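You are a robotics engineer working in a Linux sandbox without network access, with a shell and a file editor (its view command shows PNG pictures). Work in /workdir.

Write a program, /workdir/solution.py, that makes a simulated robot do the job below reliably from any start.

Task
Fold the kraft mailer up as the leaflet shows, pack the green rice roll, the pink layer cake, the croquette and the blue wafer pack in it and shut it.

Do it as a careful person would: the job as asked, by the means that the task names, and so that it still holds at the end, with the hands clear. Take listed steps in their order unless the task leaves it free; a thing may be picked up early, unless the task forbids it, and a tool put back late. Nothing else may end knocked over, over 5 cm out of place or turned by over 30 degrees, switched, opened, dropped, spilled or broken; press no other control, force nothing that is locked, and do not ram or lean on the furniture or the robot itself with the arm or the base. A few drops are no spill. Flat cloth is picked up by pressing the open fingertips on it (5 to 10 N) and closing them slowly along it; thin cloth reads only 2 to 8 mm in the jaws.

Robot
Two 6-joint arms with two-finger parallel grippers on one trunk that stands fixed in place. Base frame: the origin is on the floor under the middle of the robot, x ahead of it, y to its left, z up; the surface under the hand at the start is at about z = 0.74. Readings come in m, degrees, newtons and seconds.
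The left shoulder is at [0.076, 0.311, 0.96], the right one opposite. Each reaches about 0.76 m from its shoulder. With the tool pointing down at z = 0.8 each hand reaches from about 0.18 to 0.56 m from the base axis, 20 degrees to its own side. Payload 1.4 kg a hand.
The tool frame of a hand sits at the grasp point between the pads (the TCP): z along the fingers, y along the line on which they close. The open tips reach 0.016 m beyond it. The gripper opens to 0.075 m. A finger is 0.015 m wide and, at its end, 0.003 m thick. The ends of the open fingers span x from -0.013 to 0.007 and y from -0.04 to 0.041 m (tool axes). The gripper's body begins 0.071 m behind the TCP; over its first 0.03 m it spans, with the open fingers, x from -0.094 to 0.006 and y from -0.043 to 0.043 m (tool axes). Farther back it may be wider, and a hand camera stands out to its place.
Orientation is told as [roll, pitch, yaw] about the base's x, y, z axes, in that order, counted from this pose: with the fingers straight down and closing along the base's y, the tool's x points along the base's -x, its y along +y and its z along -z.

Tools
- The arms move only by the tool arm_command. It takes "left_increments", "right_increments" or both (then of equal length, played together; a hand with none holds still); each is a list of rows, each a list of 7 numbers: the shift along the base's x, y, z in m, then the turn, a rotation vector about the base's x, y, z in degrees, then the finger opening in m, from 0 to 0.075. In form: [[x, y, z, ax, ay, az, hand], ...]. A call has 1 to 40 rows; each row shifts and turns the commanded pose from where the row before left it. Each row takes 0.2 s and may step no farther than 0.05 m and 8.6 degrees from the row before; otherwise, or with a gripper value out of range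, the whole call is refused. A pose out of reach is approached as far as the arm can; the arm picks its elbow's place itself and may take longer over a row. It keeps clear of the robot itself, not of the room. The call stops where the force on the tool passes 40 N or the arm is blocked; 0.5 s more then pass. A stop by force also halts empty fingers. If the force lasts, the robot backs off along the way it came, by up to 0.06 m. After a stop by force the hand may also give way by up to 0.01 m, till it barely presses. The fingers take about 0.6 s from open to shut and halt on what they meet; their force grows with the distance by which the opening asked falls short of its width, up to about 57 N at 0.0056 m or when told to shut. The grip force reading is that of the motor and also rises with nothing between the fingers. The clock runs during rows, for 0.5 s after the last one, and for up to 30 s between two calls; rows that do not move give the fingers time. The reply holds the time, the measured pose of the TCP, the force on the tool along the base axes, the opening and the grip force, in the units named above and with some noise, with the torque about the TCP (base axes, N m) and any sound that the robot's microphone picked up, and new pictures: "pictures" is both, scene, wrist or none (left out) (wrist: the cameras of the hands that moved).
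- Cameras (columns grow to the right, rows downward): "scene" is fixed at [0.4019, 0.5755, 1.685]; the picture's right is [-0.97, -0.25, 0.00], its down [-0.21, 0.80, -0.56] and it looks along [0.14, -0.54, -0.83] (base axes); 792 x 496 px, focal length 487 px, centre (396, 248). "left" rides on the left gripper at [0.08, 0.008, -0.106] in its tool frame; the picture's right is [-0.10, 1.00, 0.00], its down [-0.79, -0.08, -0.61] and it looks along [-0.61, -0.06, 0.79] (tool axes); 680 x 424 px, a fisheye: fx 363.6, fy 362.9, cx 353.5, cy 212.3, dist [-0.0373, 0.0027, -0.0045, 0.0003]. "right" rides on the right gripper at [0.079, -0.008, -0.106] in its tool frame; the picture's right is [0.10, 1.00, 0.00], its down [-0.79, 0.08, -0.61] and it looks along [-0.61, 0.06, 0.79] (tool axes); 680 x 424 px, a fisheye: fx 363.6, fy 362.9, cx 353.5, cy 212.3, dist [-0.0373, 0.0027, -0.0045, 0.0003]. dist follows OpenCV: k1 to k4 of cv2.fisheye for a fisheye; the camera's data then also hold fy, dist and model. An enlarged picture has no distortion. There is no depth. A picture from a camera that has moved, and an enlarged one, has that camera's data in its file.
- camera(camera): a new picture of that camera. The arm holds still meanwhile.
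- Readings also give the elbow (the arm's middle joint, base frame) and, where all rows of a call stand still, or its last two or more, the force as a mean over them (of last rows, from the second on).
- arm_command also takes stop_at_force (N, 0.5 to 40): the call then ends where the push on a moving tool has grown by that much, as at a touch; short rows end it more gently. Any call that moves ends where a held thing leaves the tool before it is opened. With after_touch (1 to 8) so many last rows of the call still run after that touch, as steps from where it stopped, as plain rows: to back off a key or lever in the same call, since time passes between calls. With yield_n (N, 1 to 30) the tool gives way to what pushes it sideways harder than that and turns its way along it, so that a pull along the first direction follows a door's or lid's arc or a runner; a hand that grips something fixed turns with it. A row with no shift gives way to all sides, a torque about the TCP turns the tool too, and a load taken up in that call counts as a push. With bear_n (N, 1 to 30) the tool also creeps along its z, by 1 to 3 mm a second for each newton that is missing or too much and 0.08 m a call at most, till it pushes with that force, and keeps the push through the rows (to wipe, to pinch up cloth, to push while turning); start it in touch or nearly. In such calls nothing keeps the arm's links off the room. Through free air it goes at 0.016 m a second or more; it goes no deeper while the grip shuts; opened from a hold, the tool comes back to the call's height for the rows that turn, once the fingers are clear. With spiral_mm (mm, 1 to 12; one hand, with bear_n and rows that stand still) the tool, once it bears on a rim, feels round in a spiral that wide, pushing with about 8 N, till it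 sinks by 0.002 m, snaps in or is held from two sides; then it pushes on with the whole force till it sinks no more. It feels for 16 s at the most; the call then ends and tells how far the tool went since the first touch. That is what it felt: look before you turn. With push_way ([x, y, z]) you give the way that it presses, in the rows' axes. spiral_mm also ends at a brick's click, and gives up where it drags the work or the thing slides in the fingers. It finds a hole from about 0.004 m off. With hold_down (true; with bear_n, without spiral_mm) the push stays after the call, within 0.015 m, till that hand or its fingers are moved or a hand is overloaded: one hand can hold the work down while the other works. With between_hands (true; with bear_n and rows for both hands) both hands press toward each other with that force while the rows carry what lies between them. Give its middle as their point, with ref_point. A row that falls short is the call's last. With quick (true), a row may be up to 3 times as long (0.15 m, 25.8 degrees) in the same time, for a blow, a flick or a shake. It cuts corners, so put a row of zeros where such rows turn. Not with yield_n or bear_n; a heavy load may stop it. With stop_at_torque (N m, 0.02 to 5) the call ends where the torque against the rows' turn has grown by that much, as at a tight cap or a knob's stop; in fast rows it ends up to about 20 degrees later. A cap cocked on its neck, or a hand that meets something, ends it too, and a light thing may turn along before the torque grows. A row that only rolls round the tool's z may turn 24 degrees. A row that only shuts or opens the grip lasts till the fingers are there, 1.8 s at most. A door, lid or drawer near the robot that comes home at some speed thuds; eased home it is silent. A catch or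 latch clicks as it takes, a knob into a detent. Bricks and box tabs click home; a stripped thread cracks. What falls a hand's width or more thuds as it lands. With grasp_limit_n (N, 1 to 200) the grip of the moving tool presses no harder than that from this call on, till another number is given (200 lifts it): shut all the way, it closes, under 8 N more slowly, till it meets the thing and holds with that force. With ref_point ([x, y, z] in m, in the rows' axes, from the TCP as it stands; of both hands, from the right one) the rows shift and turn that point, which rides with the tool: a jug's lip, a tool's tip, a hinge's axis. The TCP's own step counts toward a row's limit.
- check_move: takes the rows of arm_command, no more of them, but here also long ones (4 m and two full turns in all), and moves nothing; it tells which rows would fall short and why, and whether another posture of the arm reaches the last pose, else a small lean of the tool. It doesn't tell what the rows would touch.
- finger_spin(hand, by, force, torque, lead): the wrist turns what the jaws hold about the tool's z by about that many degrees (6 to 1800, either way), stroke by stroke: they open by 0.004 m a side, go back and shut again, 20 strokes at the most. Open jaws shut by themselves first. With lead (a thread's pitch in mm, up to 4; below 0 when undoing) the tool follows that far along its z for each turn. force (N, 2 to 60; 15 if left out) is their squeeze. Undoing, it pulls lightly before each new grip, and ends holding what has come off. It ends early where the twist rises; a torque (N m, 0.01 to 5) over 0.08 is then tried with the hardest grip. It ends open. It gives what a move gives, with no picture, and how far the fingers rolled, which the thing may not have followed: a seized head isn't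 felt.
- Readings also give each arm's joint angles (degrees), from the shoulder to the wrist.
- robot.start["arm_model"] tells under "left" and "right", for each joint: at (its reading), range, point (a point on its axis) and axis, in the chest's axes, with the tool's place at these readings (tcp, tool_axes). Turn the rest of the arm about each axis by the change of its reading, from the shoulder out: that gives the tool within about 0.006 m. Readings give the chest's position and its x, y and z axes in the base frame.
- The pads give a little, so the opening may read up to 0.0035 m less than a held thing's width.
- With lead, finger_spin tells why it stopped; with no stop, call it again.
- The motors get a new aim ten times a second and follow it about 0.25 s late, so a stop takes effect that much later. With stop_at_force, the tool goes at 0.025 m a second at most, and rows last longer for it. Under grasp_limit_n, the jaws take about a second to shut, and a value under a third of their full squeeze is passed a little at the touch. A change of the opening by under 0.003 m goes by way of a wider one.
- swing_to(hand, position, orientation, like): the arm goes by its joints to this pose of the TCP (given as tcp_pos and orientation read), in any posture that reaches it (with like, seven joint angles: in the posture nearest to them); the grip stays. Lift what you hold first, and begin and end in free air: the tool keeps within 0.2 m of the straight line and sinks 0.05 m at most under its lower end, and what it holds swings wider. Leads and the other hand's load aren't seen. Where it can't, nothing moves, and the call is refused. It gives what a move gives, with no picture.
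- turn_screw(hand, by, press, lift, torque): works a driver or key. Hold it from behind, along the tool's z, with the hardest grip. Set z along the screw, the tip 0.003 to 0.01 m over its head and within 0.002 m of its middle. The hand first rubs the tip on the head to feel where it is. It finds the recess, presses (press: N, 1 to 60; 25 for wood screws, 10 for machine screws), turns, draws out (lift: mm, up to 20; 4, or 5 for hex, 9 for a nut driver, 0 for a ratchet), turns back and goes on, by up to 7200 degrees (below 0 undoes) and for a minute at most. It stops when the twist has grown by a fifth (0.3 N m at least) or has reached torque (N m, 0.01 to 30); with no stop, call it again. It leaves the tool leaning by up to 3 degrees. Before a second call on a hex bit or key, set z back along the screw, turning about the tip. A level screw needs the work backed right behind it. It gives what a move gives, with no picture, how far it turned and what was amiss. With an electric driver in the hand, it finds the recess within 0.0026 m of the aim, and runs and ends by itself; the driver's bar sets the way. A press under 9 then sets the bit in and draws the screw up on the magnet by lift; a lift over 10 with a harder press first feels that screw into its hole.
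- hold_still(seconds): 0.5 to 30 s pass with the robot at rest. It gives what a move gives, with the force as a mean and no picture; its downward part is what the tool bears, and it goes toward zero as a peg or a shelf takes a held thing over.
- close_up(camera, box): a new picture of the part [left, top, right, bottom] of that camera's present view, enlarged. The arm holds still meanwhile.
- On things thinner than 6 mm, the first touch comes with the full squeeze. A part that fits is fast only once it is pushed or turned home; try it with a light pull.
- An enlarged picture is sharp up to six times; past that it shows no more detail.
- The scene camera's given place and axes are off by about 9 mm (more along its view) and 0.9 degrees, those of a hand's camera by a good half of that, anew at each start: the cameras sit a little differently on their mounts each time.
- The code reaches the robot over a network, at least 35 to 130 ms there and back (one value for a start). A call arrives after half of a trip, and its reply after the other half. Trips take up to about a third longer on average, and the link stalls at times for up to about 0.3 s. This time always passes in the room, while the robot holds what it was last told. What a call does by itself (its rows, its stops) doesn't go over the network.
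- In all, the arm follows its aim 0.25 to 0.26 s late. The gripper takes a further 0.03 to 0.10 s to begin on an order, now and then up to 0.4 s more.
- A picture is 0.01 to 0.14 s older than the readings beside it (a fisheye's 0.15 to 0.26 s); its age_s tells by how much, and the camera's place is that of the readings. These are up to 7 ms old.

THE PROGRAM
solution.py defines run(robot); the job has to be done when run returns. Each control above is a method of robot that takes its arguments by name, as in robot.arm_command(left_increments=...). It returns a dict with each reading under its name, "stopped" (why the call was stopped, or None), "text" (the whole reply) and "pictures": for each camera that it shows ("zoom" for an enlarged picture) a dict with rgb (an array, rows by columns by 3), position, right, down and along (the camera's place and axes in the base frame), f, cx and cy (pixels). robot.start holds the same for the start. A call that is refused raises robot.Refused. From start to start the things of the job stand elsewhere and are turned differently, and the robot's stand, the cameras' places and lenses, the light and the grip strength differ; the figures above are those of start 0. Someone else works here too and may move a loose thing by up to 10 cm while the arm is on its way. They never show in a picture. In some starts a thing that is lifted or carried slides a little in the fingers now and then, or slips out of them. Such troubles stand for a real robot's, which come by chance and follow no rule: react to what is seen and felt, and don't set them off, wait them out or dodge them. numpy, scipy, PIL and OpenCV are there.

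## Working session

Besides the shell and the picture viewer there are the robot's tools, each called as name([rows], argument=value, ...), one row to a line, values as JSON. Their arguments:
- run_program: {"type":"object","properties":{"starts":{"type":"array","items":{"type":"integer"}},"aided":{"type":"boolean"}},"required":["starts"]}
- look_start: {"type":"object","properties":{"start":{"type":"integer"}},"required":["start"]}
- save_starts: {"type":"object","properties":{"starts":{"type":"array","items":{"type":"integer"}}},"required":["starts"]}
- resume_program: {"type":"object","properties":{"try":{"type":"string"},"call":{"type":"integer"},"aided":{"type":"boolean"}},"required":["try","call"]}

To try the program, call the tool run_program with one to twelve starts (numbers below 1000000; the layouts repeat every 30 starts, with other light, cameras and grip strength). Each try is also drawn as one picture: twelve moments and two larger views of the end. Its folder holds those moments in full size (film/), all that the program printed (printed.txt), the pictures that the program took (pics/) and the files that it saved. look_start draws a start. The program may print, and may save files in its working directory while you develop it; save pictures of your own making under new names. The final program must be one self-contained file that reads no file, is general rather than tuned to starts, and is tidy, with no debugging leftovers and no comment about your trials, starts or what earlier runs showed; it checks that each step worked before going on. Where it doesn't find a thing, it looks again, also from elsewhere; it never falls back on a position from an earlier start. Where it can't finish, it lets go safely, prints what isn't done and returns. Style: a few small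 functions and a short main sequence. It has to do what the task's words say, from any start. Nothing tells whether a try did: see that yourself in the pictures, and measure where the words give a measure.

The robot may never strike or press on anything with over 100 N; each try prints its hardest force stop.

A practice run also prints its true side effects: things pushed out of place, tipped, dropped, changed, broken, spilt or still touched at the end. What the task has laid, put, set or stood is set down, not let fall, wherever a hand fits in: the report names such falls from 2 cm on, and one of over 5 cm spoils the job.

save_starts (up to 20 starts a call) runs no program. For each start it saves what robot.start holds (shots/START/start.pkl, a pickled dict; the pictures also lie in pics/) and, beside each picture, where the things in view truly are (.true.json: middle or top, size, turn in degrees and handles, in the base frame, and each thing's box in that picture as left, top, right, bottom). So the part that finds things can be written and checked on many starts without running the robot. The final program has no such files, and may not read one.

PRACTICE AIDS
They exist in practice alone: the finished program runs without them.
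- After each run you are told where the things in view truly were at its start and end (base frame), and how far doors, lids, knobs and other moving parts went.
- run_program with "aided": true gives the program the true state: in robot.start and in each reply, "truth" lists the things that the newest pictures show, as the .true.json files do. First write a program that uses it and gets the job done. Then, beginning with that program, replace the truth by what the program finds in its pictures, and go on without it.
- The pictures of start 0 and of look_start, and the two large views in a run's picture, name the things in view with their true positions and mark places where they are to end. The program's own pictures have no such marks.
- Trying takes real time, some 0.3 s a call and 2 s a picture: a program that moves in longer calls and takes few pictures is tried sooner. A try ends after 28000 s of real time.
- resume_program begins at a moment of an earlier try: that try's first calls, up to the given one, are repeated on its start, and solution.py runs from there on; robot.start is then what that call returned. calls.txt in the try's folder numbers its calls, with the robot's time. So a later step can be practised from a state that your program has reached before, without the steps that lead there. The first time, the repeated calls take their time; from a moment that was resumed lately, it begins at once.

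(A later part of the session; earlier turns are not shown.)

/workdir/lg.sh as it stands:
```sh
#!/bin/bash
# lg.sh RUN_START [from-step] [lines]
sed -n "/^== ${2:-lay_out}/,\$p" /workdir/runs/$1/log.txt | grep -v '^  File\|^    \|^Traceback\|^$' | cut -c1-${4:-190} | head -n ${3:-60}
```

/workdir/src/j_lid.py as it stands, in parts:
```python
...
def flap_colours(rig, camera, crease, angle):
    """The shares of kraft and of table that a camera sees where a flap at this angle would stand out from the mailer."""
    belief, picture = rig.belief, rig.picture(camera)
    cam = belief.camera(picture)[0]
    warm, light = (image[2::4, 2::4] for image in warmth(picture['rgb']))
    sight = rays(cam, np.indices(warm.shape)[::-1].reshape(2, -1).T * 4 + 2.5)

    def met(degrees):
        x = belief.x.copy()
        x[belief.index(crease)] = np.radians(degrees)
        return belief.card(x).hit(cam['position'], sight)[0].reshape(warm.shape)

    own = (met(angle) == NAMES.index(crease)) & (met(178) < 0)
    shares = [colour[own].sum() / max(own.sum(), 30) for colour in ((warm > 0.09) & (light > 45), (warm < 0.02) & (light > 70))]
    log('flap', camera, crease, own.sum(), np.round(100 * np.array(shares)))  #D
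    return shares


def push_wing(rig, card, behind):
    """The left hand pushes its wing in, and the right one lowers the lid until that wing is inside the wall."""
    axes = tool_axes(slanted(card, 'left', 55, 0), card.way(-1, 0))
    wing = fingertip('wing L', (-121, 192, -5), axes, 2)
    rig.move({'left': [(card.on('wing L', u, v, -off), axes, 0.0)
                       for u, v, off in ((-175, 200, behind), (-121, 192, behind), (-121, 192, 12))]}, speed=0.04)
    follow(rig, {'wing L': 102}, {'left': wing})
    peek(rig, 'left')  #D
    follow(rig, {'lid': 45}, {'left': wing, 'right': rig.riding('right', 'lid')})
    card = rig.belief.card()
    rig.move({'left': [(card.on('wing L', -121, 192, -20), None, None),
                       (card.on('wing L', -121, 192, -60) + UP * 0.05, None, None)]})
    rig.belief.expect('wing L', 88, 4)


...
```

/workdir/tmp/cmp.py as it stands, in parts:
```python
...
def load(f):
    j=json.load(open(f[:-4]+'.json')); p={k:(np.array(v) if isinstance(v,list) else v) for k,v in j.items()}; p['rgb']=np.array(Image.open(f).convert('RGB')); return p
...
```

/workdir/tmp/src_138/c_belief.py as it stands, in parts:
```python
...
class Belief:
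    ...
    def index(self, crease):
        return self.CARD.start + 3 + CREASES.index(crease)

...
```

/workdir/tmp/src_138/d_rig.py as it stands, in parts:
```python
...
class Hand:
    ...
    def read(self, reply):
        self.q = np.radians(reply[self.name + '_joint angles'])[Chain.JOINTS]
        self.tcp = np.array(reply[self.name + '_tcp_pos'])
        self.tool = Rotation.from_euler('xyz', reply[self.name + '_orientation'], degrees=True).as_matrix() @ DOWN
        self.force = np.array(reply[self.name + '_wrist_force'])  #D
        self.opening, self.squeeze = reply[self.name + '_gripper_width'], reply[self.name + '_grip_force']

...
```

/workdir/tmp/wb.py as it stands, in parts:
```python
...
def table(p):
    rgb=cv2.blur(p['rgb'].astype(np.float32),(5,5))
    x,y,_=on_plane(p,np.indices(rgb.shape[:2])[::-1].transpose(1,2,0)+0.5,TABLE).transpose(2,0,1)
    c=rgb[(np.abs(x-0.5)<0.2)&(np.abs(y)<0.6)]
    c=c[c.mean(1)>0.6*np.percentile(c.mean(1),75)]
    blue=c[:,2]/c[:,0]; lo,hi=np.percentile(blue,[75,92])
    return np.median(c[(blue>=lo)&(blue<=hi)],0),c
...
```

```bash
cd /workdir; grep -H "passed its limit" runs/13[4-8]_*/log.txt | cut -c1-200; ./lg.sh 134_start342 raise_front 24; cat rr.py
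```

```text
runs/134_start342/log.txt:  ! 124 stopped in row 2 (right hand): the force on the tool passed its limit at 40 N (the reading 
runs/134_start342/log.txt:  ! 148 stopped in row 11 (right hand): the force on the tool passed its limit at 40 N (the readin 
runs/138_start358/log.txt:  ! 137 stopped in row 10 (right hand): the force on the tool passed its limit at 40 N (the readin 
== raise_front 110
113 l97 1.00 E(440,3,-74) T-E(0,2,1) front 48/48
take left front [-0.8  0.3  0.2]
119 r237 0.98 E(427,2,-90) T-E(2,3,0) front 88/90
  ! 124 stopped in row 2 (right hand): the force on the tool passed its limit at 40 N (the reading 
RETRY raise_front a hand was stopped on its way
134 l183 r196 s171 0.81>0.92 JUMP {'front': -40} E(443,-0,-93) T-E(1,4,0)
137 l88 0.99 E(442,0,-93) T-E(2,4,0) front 50/51
take left front [-1.6  2.6  1.5]
143 r242 0.98 E(429,2,-90) T-E(1,2,1) front 88/89
  ! 148 stopped in row 11 (right hand): the force on the tool passed its limit at 40 N (the readin 
RETRY raise_front a hand was stopped on its way
158 l196 r189 s186 0.91 E(445,7,-99) T-E(1,3,1) feL -8/0 feR -8/3
161 l112 0.98 E(443,7,-99) T-E(3,3,1) front 78/80 back 72/71 feL -8/0 feR -8/3
take left front [ 3.6 -4.8  0.3]
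167 r208 0.98 E(417,1,-90) T-E(2,2,-0) front 90/91 feL -8/0 feR -8/3
179 l218 r236 0.99 E(419,2,-90) T-E(1,2,0) feL -41/-41 feR -45/-44
== first_ears 179
182 l134 1.00 E(419,0,-90) T-E(1,4,0) front 98/99
take left front [ 5.  -0.8  3.2]
187 r196 0.98 E(415,3,-90) T-E(1,2,0) front 90/90
193 r181 1.00 E(416,5,-89) T-E(0,3,0) beR 99/89
199 r165 1.00 E(415,6,-91) T-E(0,1,1) feR 94/89 beR 98/89
204 l201 r236 0.99 E(415,7,-90) T-E(0,0,0)
import pickle,glob,sys,numpy as np
np.set_printoptions(precision=1,suppress=True,linewidth=220)
run,h,a,b=sys.argv[1],sys.argv[2],int(sys.argv[3]),int(sys.argv[4])
d=sorted(glob.glob('runs/*'))[-1] if run=='last' else sorted(glob.glob(f'runs/{int(run):03d}_*'))[-1] if run.isdigit() else 'runs/'+run
for n in range(a,b+1):
    try: r=pickle.load(open(f'{d}/rec/{n:04d}.pkl','rb'))
    except FileNotFoundError: continue
    if r['call']=='camera':
        print(n,'cam',r['kw']['camera'],[(t['name'][:8],t.get('centre'),t.get('yaw')) for t in r.get('truth',[]) if len(sys.argv)>5 and any(w in t['name'] for w in sys.argv[5].split(','))]); continue
    odd=[l for l in r['text'].split('\n') if not l.startswith(('stops so far','clock','left_','right_','left joints','right joints','chest'))]
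    print(n,r['clock'],{k[0]:len(v) for k,v in r['kw'].items() if 'incr' in k},np.array(r[h+'_tcp_pos'])*1000,'F',r[h+'_wrist_force'],'w',r[h+'_gripper_width'],r[h+'_grip_force'],r['stopped'] or '',odd or '')
```

```bash
cd /workdir; sed -n 215,290p src/g_walls.py; python - <<'E'
import pickle,numpy as np
np.set_printoptions(precision=1,suppress=True,linewidth=200)
for d,n in (('138_start358',137),('134_start342',124),('134_start342',148)):
    for k in (n-1,n):
        r=pickle.load(open(f'runs/{d}/rec/{k:04d}.pkl','rb'))
        print(d,k,r['clock'],'R',np.array(r['right_tcp_pos'])*1000,r['right_orientation'],r['right_joint angles'],'F',r['right_wrist_force'],'elbow',r['right_elbow'])
        print('      L',np.array(r['left_tcp_pos'])*1000,r['left_orientation'],r['left_joint angles'],'F',r['left_wrist_force'],'elbow',r['left_elbow'])
    print(r['stopped']); print([l for l in r['text'].split('\n') if 'hardest' in l or 'touch' in l or 'heard' in l])
E
```

```text
    if flat:
        rig.move({tipper: arc[::-1] + [(card.at(0, -70, 90), None, None)]}, speed=0.02)
        rig.belief.expect('front', 30, 5)
    return under


def raise_back(rig):
    """While one hand holds the base down, the other bends the back wall over until it will stay upright."""
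    name, holder, side = rig.lid_hand, rig.front_hand, SIDE[rig.lid_hand]
    under, card = get_under_lid(rig), rig.belief.card()
    rig.press_on(holder, card.at(0, -28, 1.6), tool_axes(leaning(card.way(0, -1), 45), card.way(-side, 0)), 20)
    rig.belief.expect('back', under + 3, 4)
    rig.belief.expect('lid', 5, 3)
    card = rig.look(*HANDS, mm=5)
    hinge = Hinge(card.at(0, 58, 0.8), card.way(0, 1))
    low = max(under, 30)
    # The lid's crease gives way first if the fingers hurry or rub in along the card, so they go in clear of it.
    sweep(rig, name, hinge, [(under, 205, 55), (64, 208, 55)], speed=0.006)
    sweep(rig, name, hinge, [(64, 208, 55), (low, 205, 55), (low, 150, 55)])
    sweep(rig, name, hinge, [(low, 150, 55), (72, 145, 55)], speed=0.012)
    sweep(rig, name, hinge, [(72, 145, 55), (75, 45, 50), (120, 45, 30), (153, 45, 22)])
    rig.wait(15)
    peek(rig, name)  #D
    sweep(rig, name, hinge, [(153, 45, 22), (70, 45, 35), (55, 80, 45)])
    for crease, angle in (('back', 82), ('lid', 0), ('back ear L', -6), ('back ear R', -6)):
        rig.belief.expect(crease, angle, 6)
    rig.move({name: [(card.at(0, 200, 120), None, None)]}, speed=0.045)
    rig.travel({name: (card.at(-60 * side, 290, 240), tool_axes(UP, side * LEFT), 0.075)})
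    rig.lift_off(holder, 0.05)
    if rig.look(*HANDS, unsure=['back']).angle['back'] < 68:
        raise Failed('the back wall did not stay up')


def turn_round(rig):
    """Carry the mailer round by its front wall, so that this wall faces the robot."""
    name, side = rig.front_hand, SIDE[rig.lid_hand]
    x, y, bearing = rig.station(0.25, 0.42)
    yaw = bearing - 90 + 15 * side
    rig.move({name: [(rig.belief.card().at(20 * side, -150, 110), None, None)]}, speed=0.045)
    hold = Hold(rig, name, 'front', (40 * side, -100), (0, -1), (-side, 0)).take()
    hold.bend({'front': 88})
    rig.wait(4)
    hold.bend({'front': 78})
    hold.carry(x + 0.015, y, yaw)
    rig.look(rig.lid_hand)
    hold.bend({'front': 56})
    hold.carry(x + 0.015 + 0.2 * abs(y), y, yaw, lift=0)
    hold.release()
    rig.belief.expect('front', 50, 8)
    rig.park(name)
    if abs(wrap(rig.look(*HANDS, mm=6, unsure=['front', 'back']).yaw - yaw)) > 25:
        raise Failed('the mailer could not be turned round')


def raise_front(rig):
    """Square the mailer and bend its front wall so far that it stands upright by itself."""
    name, holder, side = rig.lid_hand, rig.front_hand, SIDE[rig.lid_hand]
    x, y, bearing = rig.station(0.25, 0.42)
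    hold = front_hold(rig, name).take()
    hold.bend({'front': 90})
    hold.carry(x, y, bearing - 90)
    card = rig.look(holder, unsure=['front', 'back'])
    if not card.near(x, y, bearing - 90):
        raise Failed('the mailer could not be set square')
    rig.press_on(holder, card.at(44 * side, 30, 1.6), tool_axes(slanted(card, holder, 30, 8), card.way(side, 0)), 16)
    for force in (15, 19, 23):
        hold.take()
        if flatten_front(rig, name, force):
            break
    rig.lift_off(holder)
    rig.park(*HANDS)
    if rig.look(*HANDS, unsure=['front']).angle['front'] < 85:
        raise Failed('the front wall did not stay up')
138_start358 136 261.4 R [449.4   8.4 753. ] [-5.9, -28.9, 100.9] [34.8, 51.6, 0.0, 84.4, 25.6, 66.5, -60.8] F [-2.1, -3.1, 19.2] elbow [0.2475, -0.1695, 1.1239]
      L [358.2 108.  798.4] [4.5, -30.6, -88.2] [27.3, 20.3, 0.0, 127.4, 12.2, 66.1, -55.3] F [-0.2, 0.1, 2.7] elbow [0.1591, 0.2494, 1.2081]
138_start358 137 263.9 R [454.9  10.2 755.5] [-7.0, -29.6, 101.3] [34.5, 51.5, 0.0, 84.3, 24.7, 66.3, -60.8] F [2.1, 0.3, -0.1] elbow [0.2459, -0.1721, 1.1249]
      L [412.5 124.  803. ] [30.7, -25.2, -98.6] [27.7, 19.3, 0.0, 136.9, -13.9, 79.7, -60.3] F [-1.1, 1.9, 3.6] elbow [0.156, 0.2501, 1.2095]
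stopped in row 10 (right hand): the force on the tool passed its limit at 40 N (the readings are from after the stop); the commanded pose is now the measured one
['stops so far: 1, the hardest at 40 N']
134_start342 123 234.0 R [449.8 -43.9 757.7] [-9.8, -27.4, 93.9] [30.9, 43.3, 0.0, 99.7, 14.7, 70.9, -56.8] F [-0.5, -0.9, 19.1] elbow [0.2328, -0.1963, 1.1544]
      L [368.8  67.7 793.6] [1.8, -26.8, -89.2] [33.0, 28.2, 0.0, 115.0, 19.6, 69.0, -52.6] F [-0.7, 1.3, 1.0] elbow [0.1829, 0.2207, 1.1919]
134_start342 124 234.8 R [454.4 -39.5 763.2] [-11.0, -28.4, 94.6] [30.9, 42.9, 0.0, 99.6, 13.8, 70.5, -56.7] F [2.4, 2.3, 0.1] elbow [0.2309, -0.1967, 1.1529]
      L [365.9  70.5 792.6] [1.5, -26.5, -89.0] [32.9, 27.9, 0.0, 115.7, 19.6, 69.2, -52.6] F [-3.5, 1.1, 0.1] elbow [0.1811, 0.2204, 1.192]
stopped in row 2 (right hand): the force on the tool passed its limit at 40 N (the readings are from after the stop); the commanded pose is now the measured one
['stops so far: 1, the hardest at 40 N']
134_start342 147 276.3 R [445.4 -47.1 757.2] [-8.2, -26.5, 92.7] [30.9, 43.3, 0.0, 99.4, 16.6, 71.2, -56.4] F [-2.2, -1.6, 22.5] elbow [0.234, -0.1957, 1.1534]
      L [368.5  64.9 795.7] [2.0, -26.1, -89.3] [33.7, 28.2, 0.0, 114.3, 20.3, 69.9, -52.1] F [-1.6, 1.1, 4.8] elbow [0.1798, 0.2208, 1.1932]
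134_start342 148 279.2 R [452.5 -43.8 763.2] [-9.8, -27.7, 93.3] [30.7, 42.9, 0.0, 99.1, 15.4, 70.9, -56.3] F [1.1, 0.6, 1.6] elbow [0.2313, -0.1991, 1.1537]
      L [429.   73.2 789.4] [27.3, -23.6, -99.4] [33.4, 28.5, 0.0, 123.7, -6.9, 82.0, -57.7] F [-0.5, 0.8, 2.7] elbow [0.1804, 0.2171, 1.196]
stopped in row 11 (right hand): the force on the tool passed its limit at 40 N (the readings are from after the stop); the commanded pose is now the measured one
['stops so far: 2, the hardest at 40 N']
```

```bash
cd /workdir; python - <<'E'
p='src/j_lid.py'; s=open(p).read()
old=s[s.index("    shares = [colour"):s.index("def push_wing")]
s=s.replace(old,"""    kraft, table = (warm > 0.09) & (light > 45), (warm < 0.02) & (light > 70)
    return np.array([kraft[own].sum(), table[own].sum()]) / max(own.sum(), 30)


""")
open(p,'w').write(s)
E
python build.py && md5sum solution.py && cp solution.py tmp/solution_140.py && rm -rf tmp/src_140 && cp -r src tmp/src_140; python -m pyflakes solution.py 2>&1 | head; grep -n "#" solution.py | grep -v "# -----" ; grep -nE "open\(|pickle|truth|FORCE_MISS|import |print\(" solution.py; python - <<'E'
import importlib.util,pickle,numpy as np,sys
spec=importlib.util.spec_from_file_location('s','/workdir/solution.py'); m=importlib.util.module_from_spec(spec); spec.loader.exec_module(m)
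sys.path.insert(0,'/workdir'); import dev
for d,n,cam,i,ang in (('138_start354',388,'right',1,88),('138_start354',442,'right',1,-10),('138_start357',437,'right',1,88)):
    b,pics,uns,_=pickle.load(open(f'runs/{d}/bp/{n:04d}.pkl','rb'))
    class R: belief=b; picture=staticmethod(lambda c:pics[i])
    print(d,n,np.round(100*m.flap_colours(R,cam,'wing L',ang)))
E
ls runs | sed 's/.*start//' | sort -n | uniq | tail -8 | tr '\n' ' '
```

```text
1988 lines; longest 128
d988d4fa7a0d63139f1a90960da4b094  solution.py
python3.13: No module named pyflakes
1153:    # The lid's crease gives way first if the fingers hurry or rub in along the card, so they go in clear of it.
1214:BACK_STOP = 91.5  # the angle at which the back wall's folded ears meet the base
1215:SPRUNG = (48, 45, 55)  # the angles to which the creases of a side wall go back if its tabs do not hold
1358:        rig.belief.expect('back', 66, 3)  # the ear slips back a little in the light grip
6:import re
7:from contextlib import suppress
9:import cv2
10:import numpy as np
11:from scipy.spatial.transform import Rotation
1474:        def footprint(pixels):
1481:            seen = middle, yaw, _ = footprint(patch)
1485:                drawn = footprint(project(cam, middle + self.shape @ spin(UP, yaw).T))
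1985:            print(f'Stopped: {trouble}. Not done:', ', '.join(s.__name__.replace('_', ' ') for s in STEPS[k:]))
1987:    print('The mailer is folded, packed and shut.')
138_start354 388 [16. 65.]
138_start354 442 [99.  0.]
138_start357 437 [0. 0.]
354 357 358 359 361 364 372 375 
```

run_program(starts=[400,401,402,403,404,405,406,407,408,409,410,411], aided=false)

```text
start 400: the program ran to its end; ended at 695 s after 468 calls; force stops 0; side effects: none; picture: runs/140_start400/film.png
truly, at the start (base frame, m): kraft mailer middle [0.404, 0.022, 0.741], turned -132.0 degrees; green rice roll middle [0.443, 0.435, 0.754], turned -138.0 degrees; kraft mailer inside top [0.407, 0.019, 0.742], turned -132.0 degrees; pink layer cake middle [0.492, 0.372, 0.754], turned -147.0 degrees; croquette middle [0.436, -0.45, 0.754], turned -38.0 degrees; blue wafer pack middle [0.482, -0.385, 0.753], turned -29.0 degrees; snack tray middle [0.459, -0.418, 0.745], turned -35.0 degrees; kraft mailer front wall middle [0.339, 0.081, 0.741], turned to 0.0 degrees (shut 90.0, open 0.0); kraft mailer left front ear middle [0.418, 0.165, 0.741], turned to -0.0 degrees (shut 90.0, open 0.0); kraft mailer right front ear middle [0.262, -0.004, 0.741], turned to -0.0 degrees (shut 90.0, open 0.0); kraft mailer left outer wall middle [0.487, 0.112, 0.741], turned to -0.0 degrees (shut 90.0, open 0.0); kraft mailer left wall top middle [0.51, 0.137, 0.741], turned to 0.0 degrees (shut 90.0, open 0.0); kraft mailer right outer wall middle [0.321, -0.069, 0.741], turned to -0.0 degrees (shut 90.0, open 0.0); kraft mailer left inner wall middle [0.532, 0.161, 0.741], turned to 0.0 degrees (shut 90.0, open 0.0); kraft mailer right wall top middle [0.299, -0.094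, 0.741], turned to -0.0 degrees (shut 90.0, open 0.0); kraft mailer back wall middle [0.47, -0.039, 0.741], turned to -0.0 degrees (shut 90.0, open 0.0)
truly, at the end (base frame, m): kraft mailer right wall top middle [0.417, -0.069, 0.803], turned to 88.7 degrees (shut 90.0, open 0.0); kraft mailer left wall top middle [0.431, 0.11, 0.803], turned to 89.0 degrees (shut 90.0, open 0.0); kraft mailer right outer wall middle [0.417, -0.071, 0.772], turned to 89.6 degrees (shut 90.0, open 0.0); kraft mailer left outer wall middle [0.431, 0.113, 0.772], turned to 89.6 degrees (shut 90.0, open 0.0); kraft mailer left lid wing middle [0.43, 0.105, 0.778], turned to 89.1 degrees (shut 90.0, open 0.0); kraft mailer right inner wall middle [0.417, -0.066, 0.773], turned to 90.6 degrees (shut 90.0, open 0.0); kraft mailer left inner wall middle [0.431, 0.108, 0.773], turned to 90.3 degrees (shut 90.0, open 0.0); kraft mailer right lid wing middle [0.418, -0.057, 0.778], turned to 103.2 degrees (shut 90.0, open 0.0); snack tray middle [0.469, 0.401, 0.745], turned -142.0 degrees; kraft mailer lid middle [0.424, 0.021, 0.801], turned to 91.1 degrees (shut 90.0, open 0.0); snack tray middle [0.459, -0.418, 0.745], turned -35.0 degrees; kraft mailer front wall middle [0.366, 0.026, 0.772], turned to 89.0 degrees (shut 90.0, open 0.0)
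truly, parts that move: kraft mailer front wall turns from 90 (shut) to 0 (open) degrees: 0 at the start, 0 to 164.5 on the way, 89 at the end; kraft mailer left front ear turns from 90 (shut) to 0 (open) degrees: -0 at the start, -80.5 to 168.2 on the way, 89.5 at the end; kraft mailer right front ear turns from 90 (shut) to 0 (open) degrees: -0 at the start, -80.5 to 169.2 on the way, 89.5 at the end; kraft mailer left outer wall turns from 90 (shut) to 0 (open) degrees: -0 at the start, -0 to 90.5 on the way, 89.6 at the end; kraft mailer left wall top turns from 90 (shut) to 0 (open) degrees: 0 at the start, -0.1 to 90.5 on the way, 89 at the end; kraft mailer right outer wall turns from 90 (shut) to 0 (open) degrees: -0 at the start, -0 to 90.4 on the way, 89.6 at the end; kraft mailer left inner wall turns from 90 (shut) to 0 (open) degrees: 0 at the start, -0.1 to 107.7 on the way, 90.3 at the end; kraft mailer right wall top turns from 90 (shut) to 0 (open) degrees: -0 at the start, -0.1 to 99.9 on the way, 88.7 at the end
The mailer is folded, packed and shut.

start 401: the program ran to its end; ended at 783 s after 527 calls; force stops 0; side effects: none; picture: runs/140_start401/film.png
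truly, at the start (base frame, m): kraft mailer middle [0.358, 0.036, 0.741], turned -78.0 degrees; green rice roll middle [0.494, 0.461, 0.754], turned 170.0 degrees; kraft mailer inside top [0.362, 0.037, 0.742], turned -78.0 degrees; pink layer cake middle [0.475, 0.384, 0.754], turned 161.0 degrees; croquette middle [0.291, -0.329, 0.754], turned -32.0 degrees; blue wafer pack middle [0.33, -0.259, 0.753], turned -23.0 degrees; kraft mailer left inner wall middle [0.32, 0.221, 0.741], turned to 0.0 degrees (shut 90.0, open 0.0); kraft mailer left wall top middle [0.326, 0.189, 0.741], turned to 0.0 degrees (shut 90.0, open 0.0); kraft mailer left outer wall middle [0.333, 0.156, 0.741], turned to -0.0 degrees (shut 90.0, open 0.0); kraft mailer right front ear middle [0.295, -0.095, 0.741], turned to -0.0 degrees (shut 90.0, open 0.0); kraft mailer left back ear middle [0.42, 0.166, 0.741], turned to 0.0 degrees (shut 90.0, open 0.0); kraft mailer front wall middle [0.271, 0.018, 0.741], turned to 0.0 degrees (shut 90.0, open 0.0); kraft mailer left front ear middle [0.249, 0.131, 0.741], turned to -0.0 degrees (shut 90.0, open 0.0); kraft mailer right outer wall middle [0.382, -0.085, 0.741], turned to -0.0 degrees (shut 90.0, open 0.0); kraft mailer right wall top middle [0.389, -0.117, 0.741], turned to 0.0 degrees (shut 90.0, open 0.0); kraft mailer right inner wall middle [0.395, -0.15, 0.741], turned to 0.0 degrees (shut 90.0, open 0.0)
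truly, at the end (base frame, m): kraft mailer left wall top middle [0.459, 0.108, 0.803], turned to 89.5 degrees (shut 90.0, open 0.0); kraft mailer right wall top middle [0.455, -0.071, 0.803], turned to 90.9 degrees (shut 90.0, open 0.0); kraft mailer left front ear middle [0.423, 0.109, 0.773], turned to 89.5 degrees (shut 90.0, open 0.0); kraft mailer left outer wall middle [0.459, 0.111, 0.772], turned to 89.6 degrees (shut 90.0, open 0.0); kraft mailer left lid wing middle [0.458, 0.103, 0.778], turned to 89.1 degrees (shut 90.0, open 0.0); kraft mailer left inner wall middle [0.459, 0.106, 0.773], turned to 89.9 degrees (shut 90.0, open 0.0); kraft mailer right outer wall middle [0.455, -0.073, 0.772], turned to 89.6 degrees (shut 90.0, open 0.0); kraft mailer right inner wall middle [0.455, -0.068, 0.772], turned to 88.4 degrees (shut 90.0, open 0.0); kraft mailer right lid wing middle [0.455, -0.059, 0.778], turned to 103.2 degrees (shut 90.0, open 0.0); snack tray middle [0.311, -0.294, 0.745], turned -29.0 degrees; snack tray middle [0.484, 0.422, 0.745], turned 166.0 degrees; kraft mailer lid middle [0.457, 0.019, 0.801], turned to 91.4 degrees (shut 90.0, open 0.0); kraft mailer tuck flap middle [0.401, 0.02, 0.771], turned to 88.0 degrees (shut 90.0, open 0.0); kraft mailer front wall middle [0.396, 0.02, 0.772], turned to 84.4 degrees (shut 90.0, open 0.0); leaflet middle [0.778, 0.049, 0.873], turned -85.0 degrees
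truly, parts that move: kraft mailer left inner wall turns from 90 (shut) to 0 (open) degrees: 0 at the start, 0 to 106.6 on the way, 89.9 at the end; kraft mailer left wall top turns from 90 (shut) to 0 (open) degrees: 0 at the start, -0.1 to 100.1 on the way, 89.5 at the end; kraft mailer left outer wall turns from 90 (shut) to 0 (open) degrees: -0 at the start, -0 to 90.4 on the way, 89.6 at the end; kraft mailer right front ear turns from 90 (shut) to 0 (open) degrees: -0 at the start, -81.2 to 168.1 on the way, 89.6 at the end; kraft mailer left back ear turns from 90 (shut) to 0 (open) degrees: 0 at the start, -10.5 to 172 on the way, 89.6 at the end; kraft mailer front wall turns from 90 (shut) to 0 (open) degrees: 0 at the start, 0 to 164.8 on the way, 84.4 at the end; kraft mailer left front ear turns from 90 (shut) to 0 (open) degrees: -0 at the start, -79.6 to 168.6 on the way, 89.5 at the end; kraft mailer right outer wall turns from 90 (shut) to 0 (open) degrees: -0 at the start, -0.1 to 90.5 on the way, 89.6 at the end
The mailer is folded, packed and shut.

start 402: the program ran to its end; ended at 712 s after 474 calls; force stops 0; side effects: none; picture: runs/140_start402/film.png
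truly, at the start (base frame, m): kraft mailer middle [0.442, 0.103, 0.741], turned 48.0 degrees; green rice roll middle [0.356, 0.463, 0.754], turned 2.0 degrees; kraft mailer inside top [0.439, 0.106, 0.742], turned 48.0 degrees; pink layer cake middle [0.358, 0.543, 0.754], turned -7.0 degrees; croquette middle [0.584, -0.351, 0.754], turned 115.0 degrees; blue wafer pack middle [0.513, -0.389, 0.753], turned 124.0 degrees; kraft mailer left lid wing middle [0.238, 0.143, 0.741], turned to 0.0 degrees (shut 90.0, open 0.0); kraft mailer lid middle [0.31, 0.221, 0.741], turned to -0.0 degrees (shut 90.0, open 0.0); kraft mailer left back ear middle [0.3, 0.076, 0.741], turned to 0.0 degrees (shut 90.0, open 0.0); kraft mailer back wall middle [0.376, 0.163, 0.741], turned to -0.0 degrees (shut 90.0, open 0.0); kraft mailer tuck flap middle [0.247, 0.278, 0.741], turned to -0.0 degrees (shut 90.0, open 0.0); kraft mailer left outer wall middle [0.36, 0.012, 0.741], turned to -0.0 degrees (shut 90.0, open 0.0); kraft mailer right lid wing middle [0.38, 0.302, 0.741], turned to 0.0 degrees (shut 90.0, open 0.0); kraft mailer left wall top middle [0.338, -0.013, 0.741], turned to 0.0 degrees (shut 90.0, open 0.0); kraft mailer right back ear middle [0.454, 0.248, 0.741], turned to 0.0 degrees (shut 90.0, open 0.0); snack tray middle [0.548, -0.37, 0.745], turned 118.0 degrees
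truly, at the end (base frame, m): kraft mailer right wall top middle [0.417, -0.078, 0.803], turned to 88.8 degrees (shut 90.0, open 0.0); kraft mailer left wall top middle [0.421, 0.102, 0.803], turned to 90.5 degrees (shut 90.0, open 0.0); kraft mailer right outer wall middle [0.417, -0.08, 0.772], turned to 89.6 degrees (shut 90.0, open 0.0); kraft mailer right inner wall middle [0.417, -0.075, 0.773], turned to 90.5 degrees (shut 90.0, open 0.0); kraft mailer right lid wing middle [0.417, -0.066, 0.778], turned to 103.2 degrees (shut 90.0, open 0.0); kraft mailer left outer wall middle [0.421, 0.104, 0.772], turned to 89.6 degrees (shut 90.0, open 0.0); kraft mailer left lid wing middle [0.42, 0.096, 0.778], turned to 89.1 degrees (shut 90.0, open 0.0); kraft mailer left inner wall middle [0.421, 0.099, 0.772], turned to 88.9 degrees (shut 90.0, open 0.0); kraft mailer lid middle [0.419, 0.012, 0.801], turned to 91.3 degrees (shut 90.0, open 0.0); snack tray middle [0.548, -0.37, 0.745], turned 118.0 degrees; kraft mailer front wall middle [0.358, 0.013, 0.771], turned to 84.3 degrees (shut 90.0, open 0.0); snack tray middle [0.357, 0.503, 0.745], turned -2.0 degrees
truly, parts that move: kraft mailer left lid wing turns from 90 (shut) to 0 (open) degrees: 0 at the start, 0 to 109.7 on the way, 89.1 at the end; kraft mailer lid turns from 90 (shut) to 0 (open) degrees: -0 at the start, -2.8 to 91.3 on the way, 91.3 at the end; kraft mailer left back ear turns from 90 (shut) to 0 (open) degrees: 0 at the start, -9.3 to 172 on the way, 89.5 at the end; kraft mailer back wall turns from 90 (shut) to 0 (open) degrees: -0 at the start, -0.9 to 142.6 on the way, 90.8 at the end; kraft mailer tuck flap turns from 90 (shut) to 0 (open) degrees: -0 at the start, -0 to 118.1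 on the way, 88.2 at the end; kraft mailer left outer wall turns from 90 (shut) to 0 (open) degrees: -0 at the start, -0 to 90.4 on the way, 89.6 at the end; kraft mailer right lid wing turns from 90 (shut) to 0 (open) degrees: 0 at the start, 0 to 172.1 on the way, 103.2 at the end; kraft mailer left wall top turns from 90 (shut) to 0 (open) degrees: 0 at the start, 0 to 100.8 on the way, 90.5 at the end
The mailer is folded, packed and shut.

start 403: the program ran to its end; ended at 732 s after 456 calls; force stops 0; side effects: none; picture: runs/140_start403/film.png
truly, at the start (base frame, m): kraft mailer middle [0.347, -0.047, 0.741], turned -139.0 degrees; green rice roll middle [0.446, 0.334, 0.754], turned -113.0 degrees; kraft mailer inside top [0.35, -0.05, 0.742], turned -139.0 degrees; pink layer cake middle [0.518, 0.298, 0.754], turned -122.0 degrees; croquette middle [0.399, -0.447, 0.754], turned -110.0 degrees; blue wafer pack middle [0.475, -0.471, 0.753], turned -101.0 degrees; kraft mailer left front ear middle [0.375, 0.095, 0.741], turned to -0.0 degrees (shut 90.0, open 0.0); kraft mailer front wall middle [0.288, 0.02, 0.741], turned to 0.0 degrees (shut 90.0, open 0.0); kraft mailer left outer wall middle [0.439, 0.035, 0.741], turned to -0.0 degrees (shut 90.0, open 0.0); kraft mailer left wall top middle [0.464, 0.057, 0.741], turned to 0.0 degrees (shut 90.0, open 0.0); kraft mailer left inner wall middle [0.489, 0.079, 0.741], turned to 0.0 degrees (shut 90.0, open 0.0); kraft mailer right front ear middle [0.203, -0.057, 0.741], turned to -0.0 degrees (shut 90.0, open 0.0); kraft mailer left back ear middle [0.491, -0.036, 0.741], turned to 0.0 degrees (shut 90.0, open 0.0); kraft mailer back wall middle [0.406, -0.113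, 0.741], turned to -0.0 degrees (shut 90.0, open 0.0); kraft mailer right outer wall middle [0.255, -0.128, 0.741], turned to -0.0 degrees (shut 90.0, open 0.0); snack tray middle [0.437, -0.459, 0.745], turned -107.0 degrees
truly, at the end (base frame, m): kraft mailer right wall top middle [0.435, -0.075, 0.803], turned to 89.3 degrees (shut 90.0, open 0.0); kraft mailer left wall top middle [0.451, 0.103, 0.803], turned to 87.8 degrees (shut 90.0, open 0.0); snack tray middle [0.482, 0.316, 0.745], turned -117.0 degrees; kraft mailer right outer wall middle [0.435, -0.078, 0.772], turned to 89.6 degrees (shut 90.0, open 0.0); kraft mailer right inner wall middle [0.436, -0.073, 0.773], turned to 90.0 degrees (shut 90.0, open 0.0); kraft mailer right front ear middle [0.4, -0.072, 0.773], turned to 89.5 degrees (shut 90.0, open 0.0); kraft mailer right lid wing middle [0.436, -0.064, 0.778], turned to 103.2 degrees (shut 90.0, open 0.0); kraft mailer left front ear middle [0.415, 0.106, 0.773], turned to 89.5 degrees (shut 90.0, open 0.0); kraft mailer left outer wall middle [0.451, 0.106, 0.772], turned to 89.6 degrees (shut 90.0, open 0.0); kraft mailer left inner wall middle [0.45, 0.101, 0.773], turned to 91.6 degrees (shut 90.0, open 0.0); kraft mailer lid middle [0.443, 0.014, 0.801], turned to 91.2 degrees (shut 90.0, open 0.0); kraft mailer front wall middle [0.382, 0.019, 0.771], turned to 84.2 degrees (shut 90.0, open 0.0); snack tray middle [0.437, -0.459, 0.745], turned -107.0 degrees; kraft mailer tuck flap middle [0.387, 0.019, 0.771], turned to 88.2 degrees (shut 90.0, open 0.0); leaflet middle [0.81, -0.045, 0.873], turned -89.0 degrees
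truly, parts that move: kraft mailer left front ear turns from 90 (shut) to 0 (open) degrees: -0 at the start, -79 to 169.4 on the way, 89.5 at the end; kraft mailer front wall turns from 90 (shut) to 0 (open) degrees: 0 at the start, 0 to 163.9 on the way, 84.2 at the end; kraft mailer left outer wall turns from 90 (shut) to 0 (open) degrees: -0 at the start, -0 to 90.5 on the way, 89.6 at the end; kraft mailer left wall top turns from 90 (shut) to 0 (open) degrees: 0 at the start, 0 to 100 on the way, 87.8 at the end; kraft mailer left inner wall turns from 90 (shut) to 0 (open) degrees: 0 at the start, 0 to 107.9 on the way, 91.6 at the end; kraft mailer right front ear turns from 90 (shut) to 0 (open) degrees: -0 at the start, -79 to 168.5 on the way, 89.5 at the end; kraft mailer left back ear turns from 90 (shut) to 0 (open) degrees: 0 at the start, -7.1 to 172 on the way, 89.5 at the end; kraft mailer back wall turns from 90 (shut) to 0 (open) degrees: -0 at the start, -1.1 to 141.5 on the way, 90.8 at the end
The mailer is folded, packed and shut.

start 404: the program ran to its end; ended at 777 s after 507 calls; force stops 0; side effects: none; picture: runs/140_start404/film.png
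truly, at the start (base frame, m): kraft mailer middle [0.347, 0.019, 0.741], turned 47.0 degrees; green rice roll middle [0.268, 0.458, 0.754], turned -104.0 degrees; kraft mailer inside top [0.344, 0.022, 0.742], turned 47.0 degrees; pink layer cake middle [0.344, 0.434, 0.754], turned -113.0 degrees; croquette middle [0.411, -0.361, 0.754], turned -83.0 degrees; blue wafer pack middle [0.49, -0.347, 0.753], turned -74.0 degrees; kraft mailer right back ear middle [0.362, 0.163, 0.741], turned to 0.0 degrees (shut 90.0, open 0.0); kraft mailer right lid wing middle [0.289, 0.219, 0.741], turned to 0.0 degrees (shut 90.0, open 0.0); kraft mailer right outer wall middle [0.431, 0.109, 0.741], turned to -0.0 degrees (shut 90.0, open 0.0); kraft mailer back wall middle [0.282, 0.08, 0.741], turned to -0.0 degrees (shut 90.0, open 0.0); kraft mailer right wall top middle [0.454, 0.134, 0.741], turned to -0.0 degrees (shut 90.0, open 0.0); kraft mailer lid middle [0.218, 0.14, 0.741], turned to -0.0 degrees (shut 90.0, open 0.0); kraft mailer right inner wall middle [0.476, 0.158, 0.741], turned to 0.0 degrees (shut 90.0, open 0.0); kraft mailer tuck flap middle [0.156, 0.198, 0.741], turned to -0.0 degrees (shut 90.0, open 0.0); kraft mailer left wall top middle [0.241, -0.095, 0.741], turned to 0.0 degrees (shut 90.0, open 0.0); kraft mailer left inner wall middle [0.218, -0.119, 0.741], turned to 0.0 degrees (shut 90.0, open 0.0)
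truly, at the end (base frame, m): kraft mailer left wall top middle [0.427, 0.106, 0.803], turned to 89.4 degrees (shut 90.0, open 0.0); kraft mailer right wall top middle [0.426, -0.074, 0.803], turned to 88.0 degrees (shut 90.0, open 0.0); kraft mailer right outer wall middle [0.426, -0.076, 0.772], turned to 89.6 degrees (shut 90.0, open 0.0); kraft mailer left outer wall middle [0.427, 0.108, 0.772], turned to 89.6 degrees (shut 90.0, open 0.0); kraft mailer left lid wing middle [0.428, 0.1, 0.778], turned to 89.1 degrees (shut 90.0, open 0.0); kraft mailer right inner wall middle [0.426, -0.071, 0.773], turned to 91.3 degrees (shut 90.0, open 0.0); kraft mailer left inner wall middle [0.427, 0.103, 0.773], turned to 89.9 degrees (shut 90.0, open 0.0); kraft mailer right lid wing middle [0.427, -0.062, 0.778], turned to 103.2 degrees (shut 90.0, open 0.0); snack tray middle [0.45, -0.354, 0.745], turned -80.0 degrees; kraft mailer lid middle [0.428, 0.016, 0.801], turned to 92.4 degrees (shut 90.0, open 0.0); snack tray middle [0.306, 0.446, 0.745], turned -108.0 degrees; kraft mailer front wall middle [0.367, 0.017, 0.772], turned to 87.2 degrees (shut 90.0, open 0.0); kraft mailer tuck flap middle [0.371, 0.017, 0.771], turned to 87.1 degrees (shut 90.0, open 0.0); leaflet middle [0.762, 0.053, 0.873], turned -86.0 degrees
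truly, parts that move: kraft mailer right back ear turns from 90 (shut) to 0 (open) degrees: 0 at the start, -7.2 to 172 on the way, 89.5 at the end; kraft mailer right lid wing turns from 90 (shut) to 0 (open) degrees: 0 at the start, -2.6 to 172 on the way, 103.2 at the end; kraft mailer right outer wall turns from 90 (shut) to 0 (open) degrees: -0 at the start, -0 to 90.5 on the way, 89.6 at the end; kraft mailer back wall turns from 90 (shut) to 0 (open) degrees: -0 at the start, -0 to 141.5 on the way, 89.7 at the end; kraft mailer right wall top turns from 90 (shut) to 0 (open) degrees: -0 at the start, -0 to 99.5 on the way, 88 at the end; kraft mailer lid turns from 90 (shut) to 0 (open) degrees: -0 at the start, -1.8 to 92.4 on the way, 92.4 at the end; kraft mailer right inner wall turns from 90 (shut) to 0 (open) degrees: 0 at the start, 0 to 107.9 on the way, 91.3 at the end; kraft mailer tuck flap turns from 90 (shut) to 0 (open) degrees: -0 at the start, -0 to 116.9 on the way, 87.1 at the end
The mailer is folded, packed and shut.

start 405: the program ran to its end; ended at 725 s after 464 calls; force stops 0; side effects: none; picture: runs/140_start405/film.png
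truly, at the start (base frame, m): kraft mailer middle [0.432, 0.083, 0.741], turned -72.0 degrees; green rice roll middle [0.443, 0.393, 0.754], turned -84.0 degrees; kraft mailer inside top [0.436, 0.085, 0.742], turned -72.0 degrees; pink layer cake middle [0.523, 0.396, 0.754], turned -93.0 degrees; croquette middle [0.41, -0.343, 0.754], turned 159.0 degrees; blue wafer pack middle [0.385, -0.419, 0.753], turned 168.0 degrees; kraft mailer left wall top middle [0.384, 0.232, 0.741], turned to 0.0 degrees (shut 90.0, open 0.0); kraft mailer left front ear middle [0.313, 0.166, 0.741], turned to -0.0 degrees (shut 90.0, open 0.0); kraft mailer left outer wall middle [0.394, 0.2, 0.741], turned to -0.0 degrees (shut 90.0, open 0.0); kraft mailer left inner wall middle [0.374, 0.263, 0.741], turned to 0.0 degrees (shut 90.0, open 0.0); kraft mailer left back ear middle [0.48, 0.22, 0.741], turned to 0.0 degrees (shut 90.0, open 0.0); kraft mailer front wall middle [0.348, 0.056, 0.741], turned to 0.0 degrees (shut 90.0, open 0.0); kraft mailer back wall middle [0.517, 0.111, 0.741], turned to -0.0 degrees (shut 90.0, open 0.0); kraft mailer right front ear middle [0.384, -0.053, 0.741], turned to -0.0 degrees (shut 90.0, open 0.0); snack tray middle [0.483, 0.395, 0.745], turned -88.0 degrees; kraft mailer left lid wing middle [0.569, 0.24, 0.741], turned to 0.0 degrees (shut 90.0, open 0.0)
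truly, at the end (base frame, m): kraft mailer right wall top middle [0.419, -0.084, 0.803], turned to 87.8 degrees (shut 90.0, open 0.0); kraft mailer left wall top middle [0.427, 0.095, 0.803], turned to 88.4 degrees (shut 90.0, open 0.0); kraft mailer right outer wall middle [0.419, -0.086, 0.772], turned to 89.6 degrees (shut 90.0, open 0.0); kraft mailer left outer wall middle [0.427, 0.098, 0.772], turned to 89.6 degrees (shut 90.0, open 0.0); kraft mailer right inner wall middle [0.419, -0.081, 0.773], turned to 91.5 degrees (shut 90.0, open 0.0); snack tray middle [0.398, -0.381, 0.745], turned 162.0 degrees; snack tray middle [0.483, 0.395, 0.745], turned -88.0 degrees; kraft mailer lid middle [0.423, 0.006, 0.801], turned to 91.0 degrees (shut 90.0, open 0.0); kraft mailer front wall middle [0.362, 0.009, 0.771], turned to 84.2 degrees (shut 90.0, open 0.0); kraft mailer tuck flap middle [0.367, 0.008, 0.771], turned to 88.5 degrees (shut 90.0, open 0.0)
truly, parts that move: kraft mailer left wall top turns from 90 (shut) to 0 (open) degrees: 0 at the start, -0.2 to 100.1 on the way, 88.4 at the end; kraft mailer left front ear turns from 90 (shut) to 0 (open) degrees: -0 at the start, -77.5 to 169.1 on the way, 89.6 at the end; kraft mailer left outer wall turns from 90 (shut) to 0 (open) degrees: -0 at the start, -0.2 to 90.4 on the way, 89.6 at the end; kraft mailer left inner wall turns from 90 (shut) to 0 (open) degrees: 0 at the start, -0.1 to 108.4 on the way, 91 at the end; kraft mailer left back ear turns from 90 (shut) to 0 (open) degrees: 0 at the start, -7.3 to 172 on the way, 89.8 at the end; kraft mailer front wall turns from 90 (shut) to 0 (open) degrees: 0 at the start, 0 to 164.1 on the way, 84.2 at the end; kraft mailer back wall turns from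 90 (shut) to 0 (open) degrees: -0 at the start, -0 to 141.6 on the way, 91.1 at the end; kraft mailer right front ear turns from 90 (shut) to 0 (open) degrees: -0 at the start, -79.4 to 169.5 on the way, 89.5 at the end
The mailer is folded, packed and shut.

start 406: the program ran to its end; ended at 749 s after 487 calls; force stops 0; side effects: none; picture: runs/140_start406/film.png
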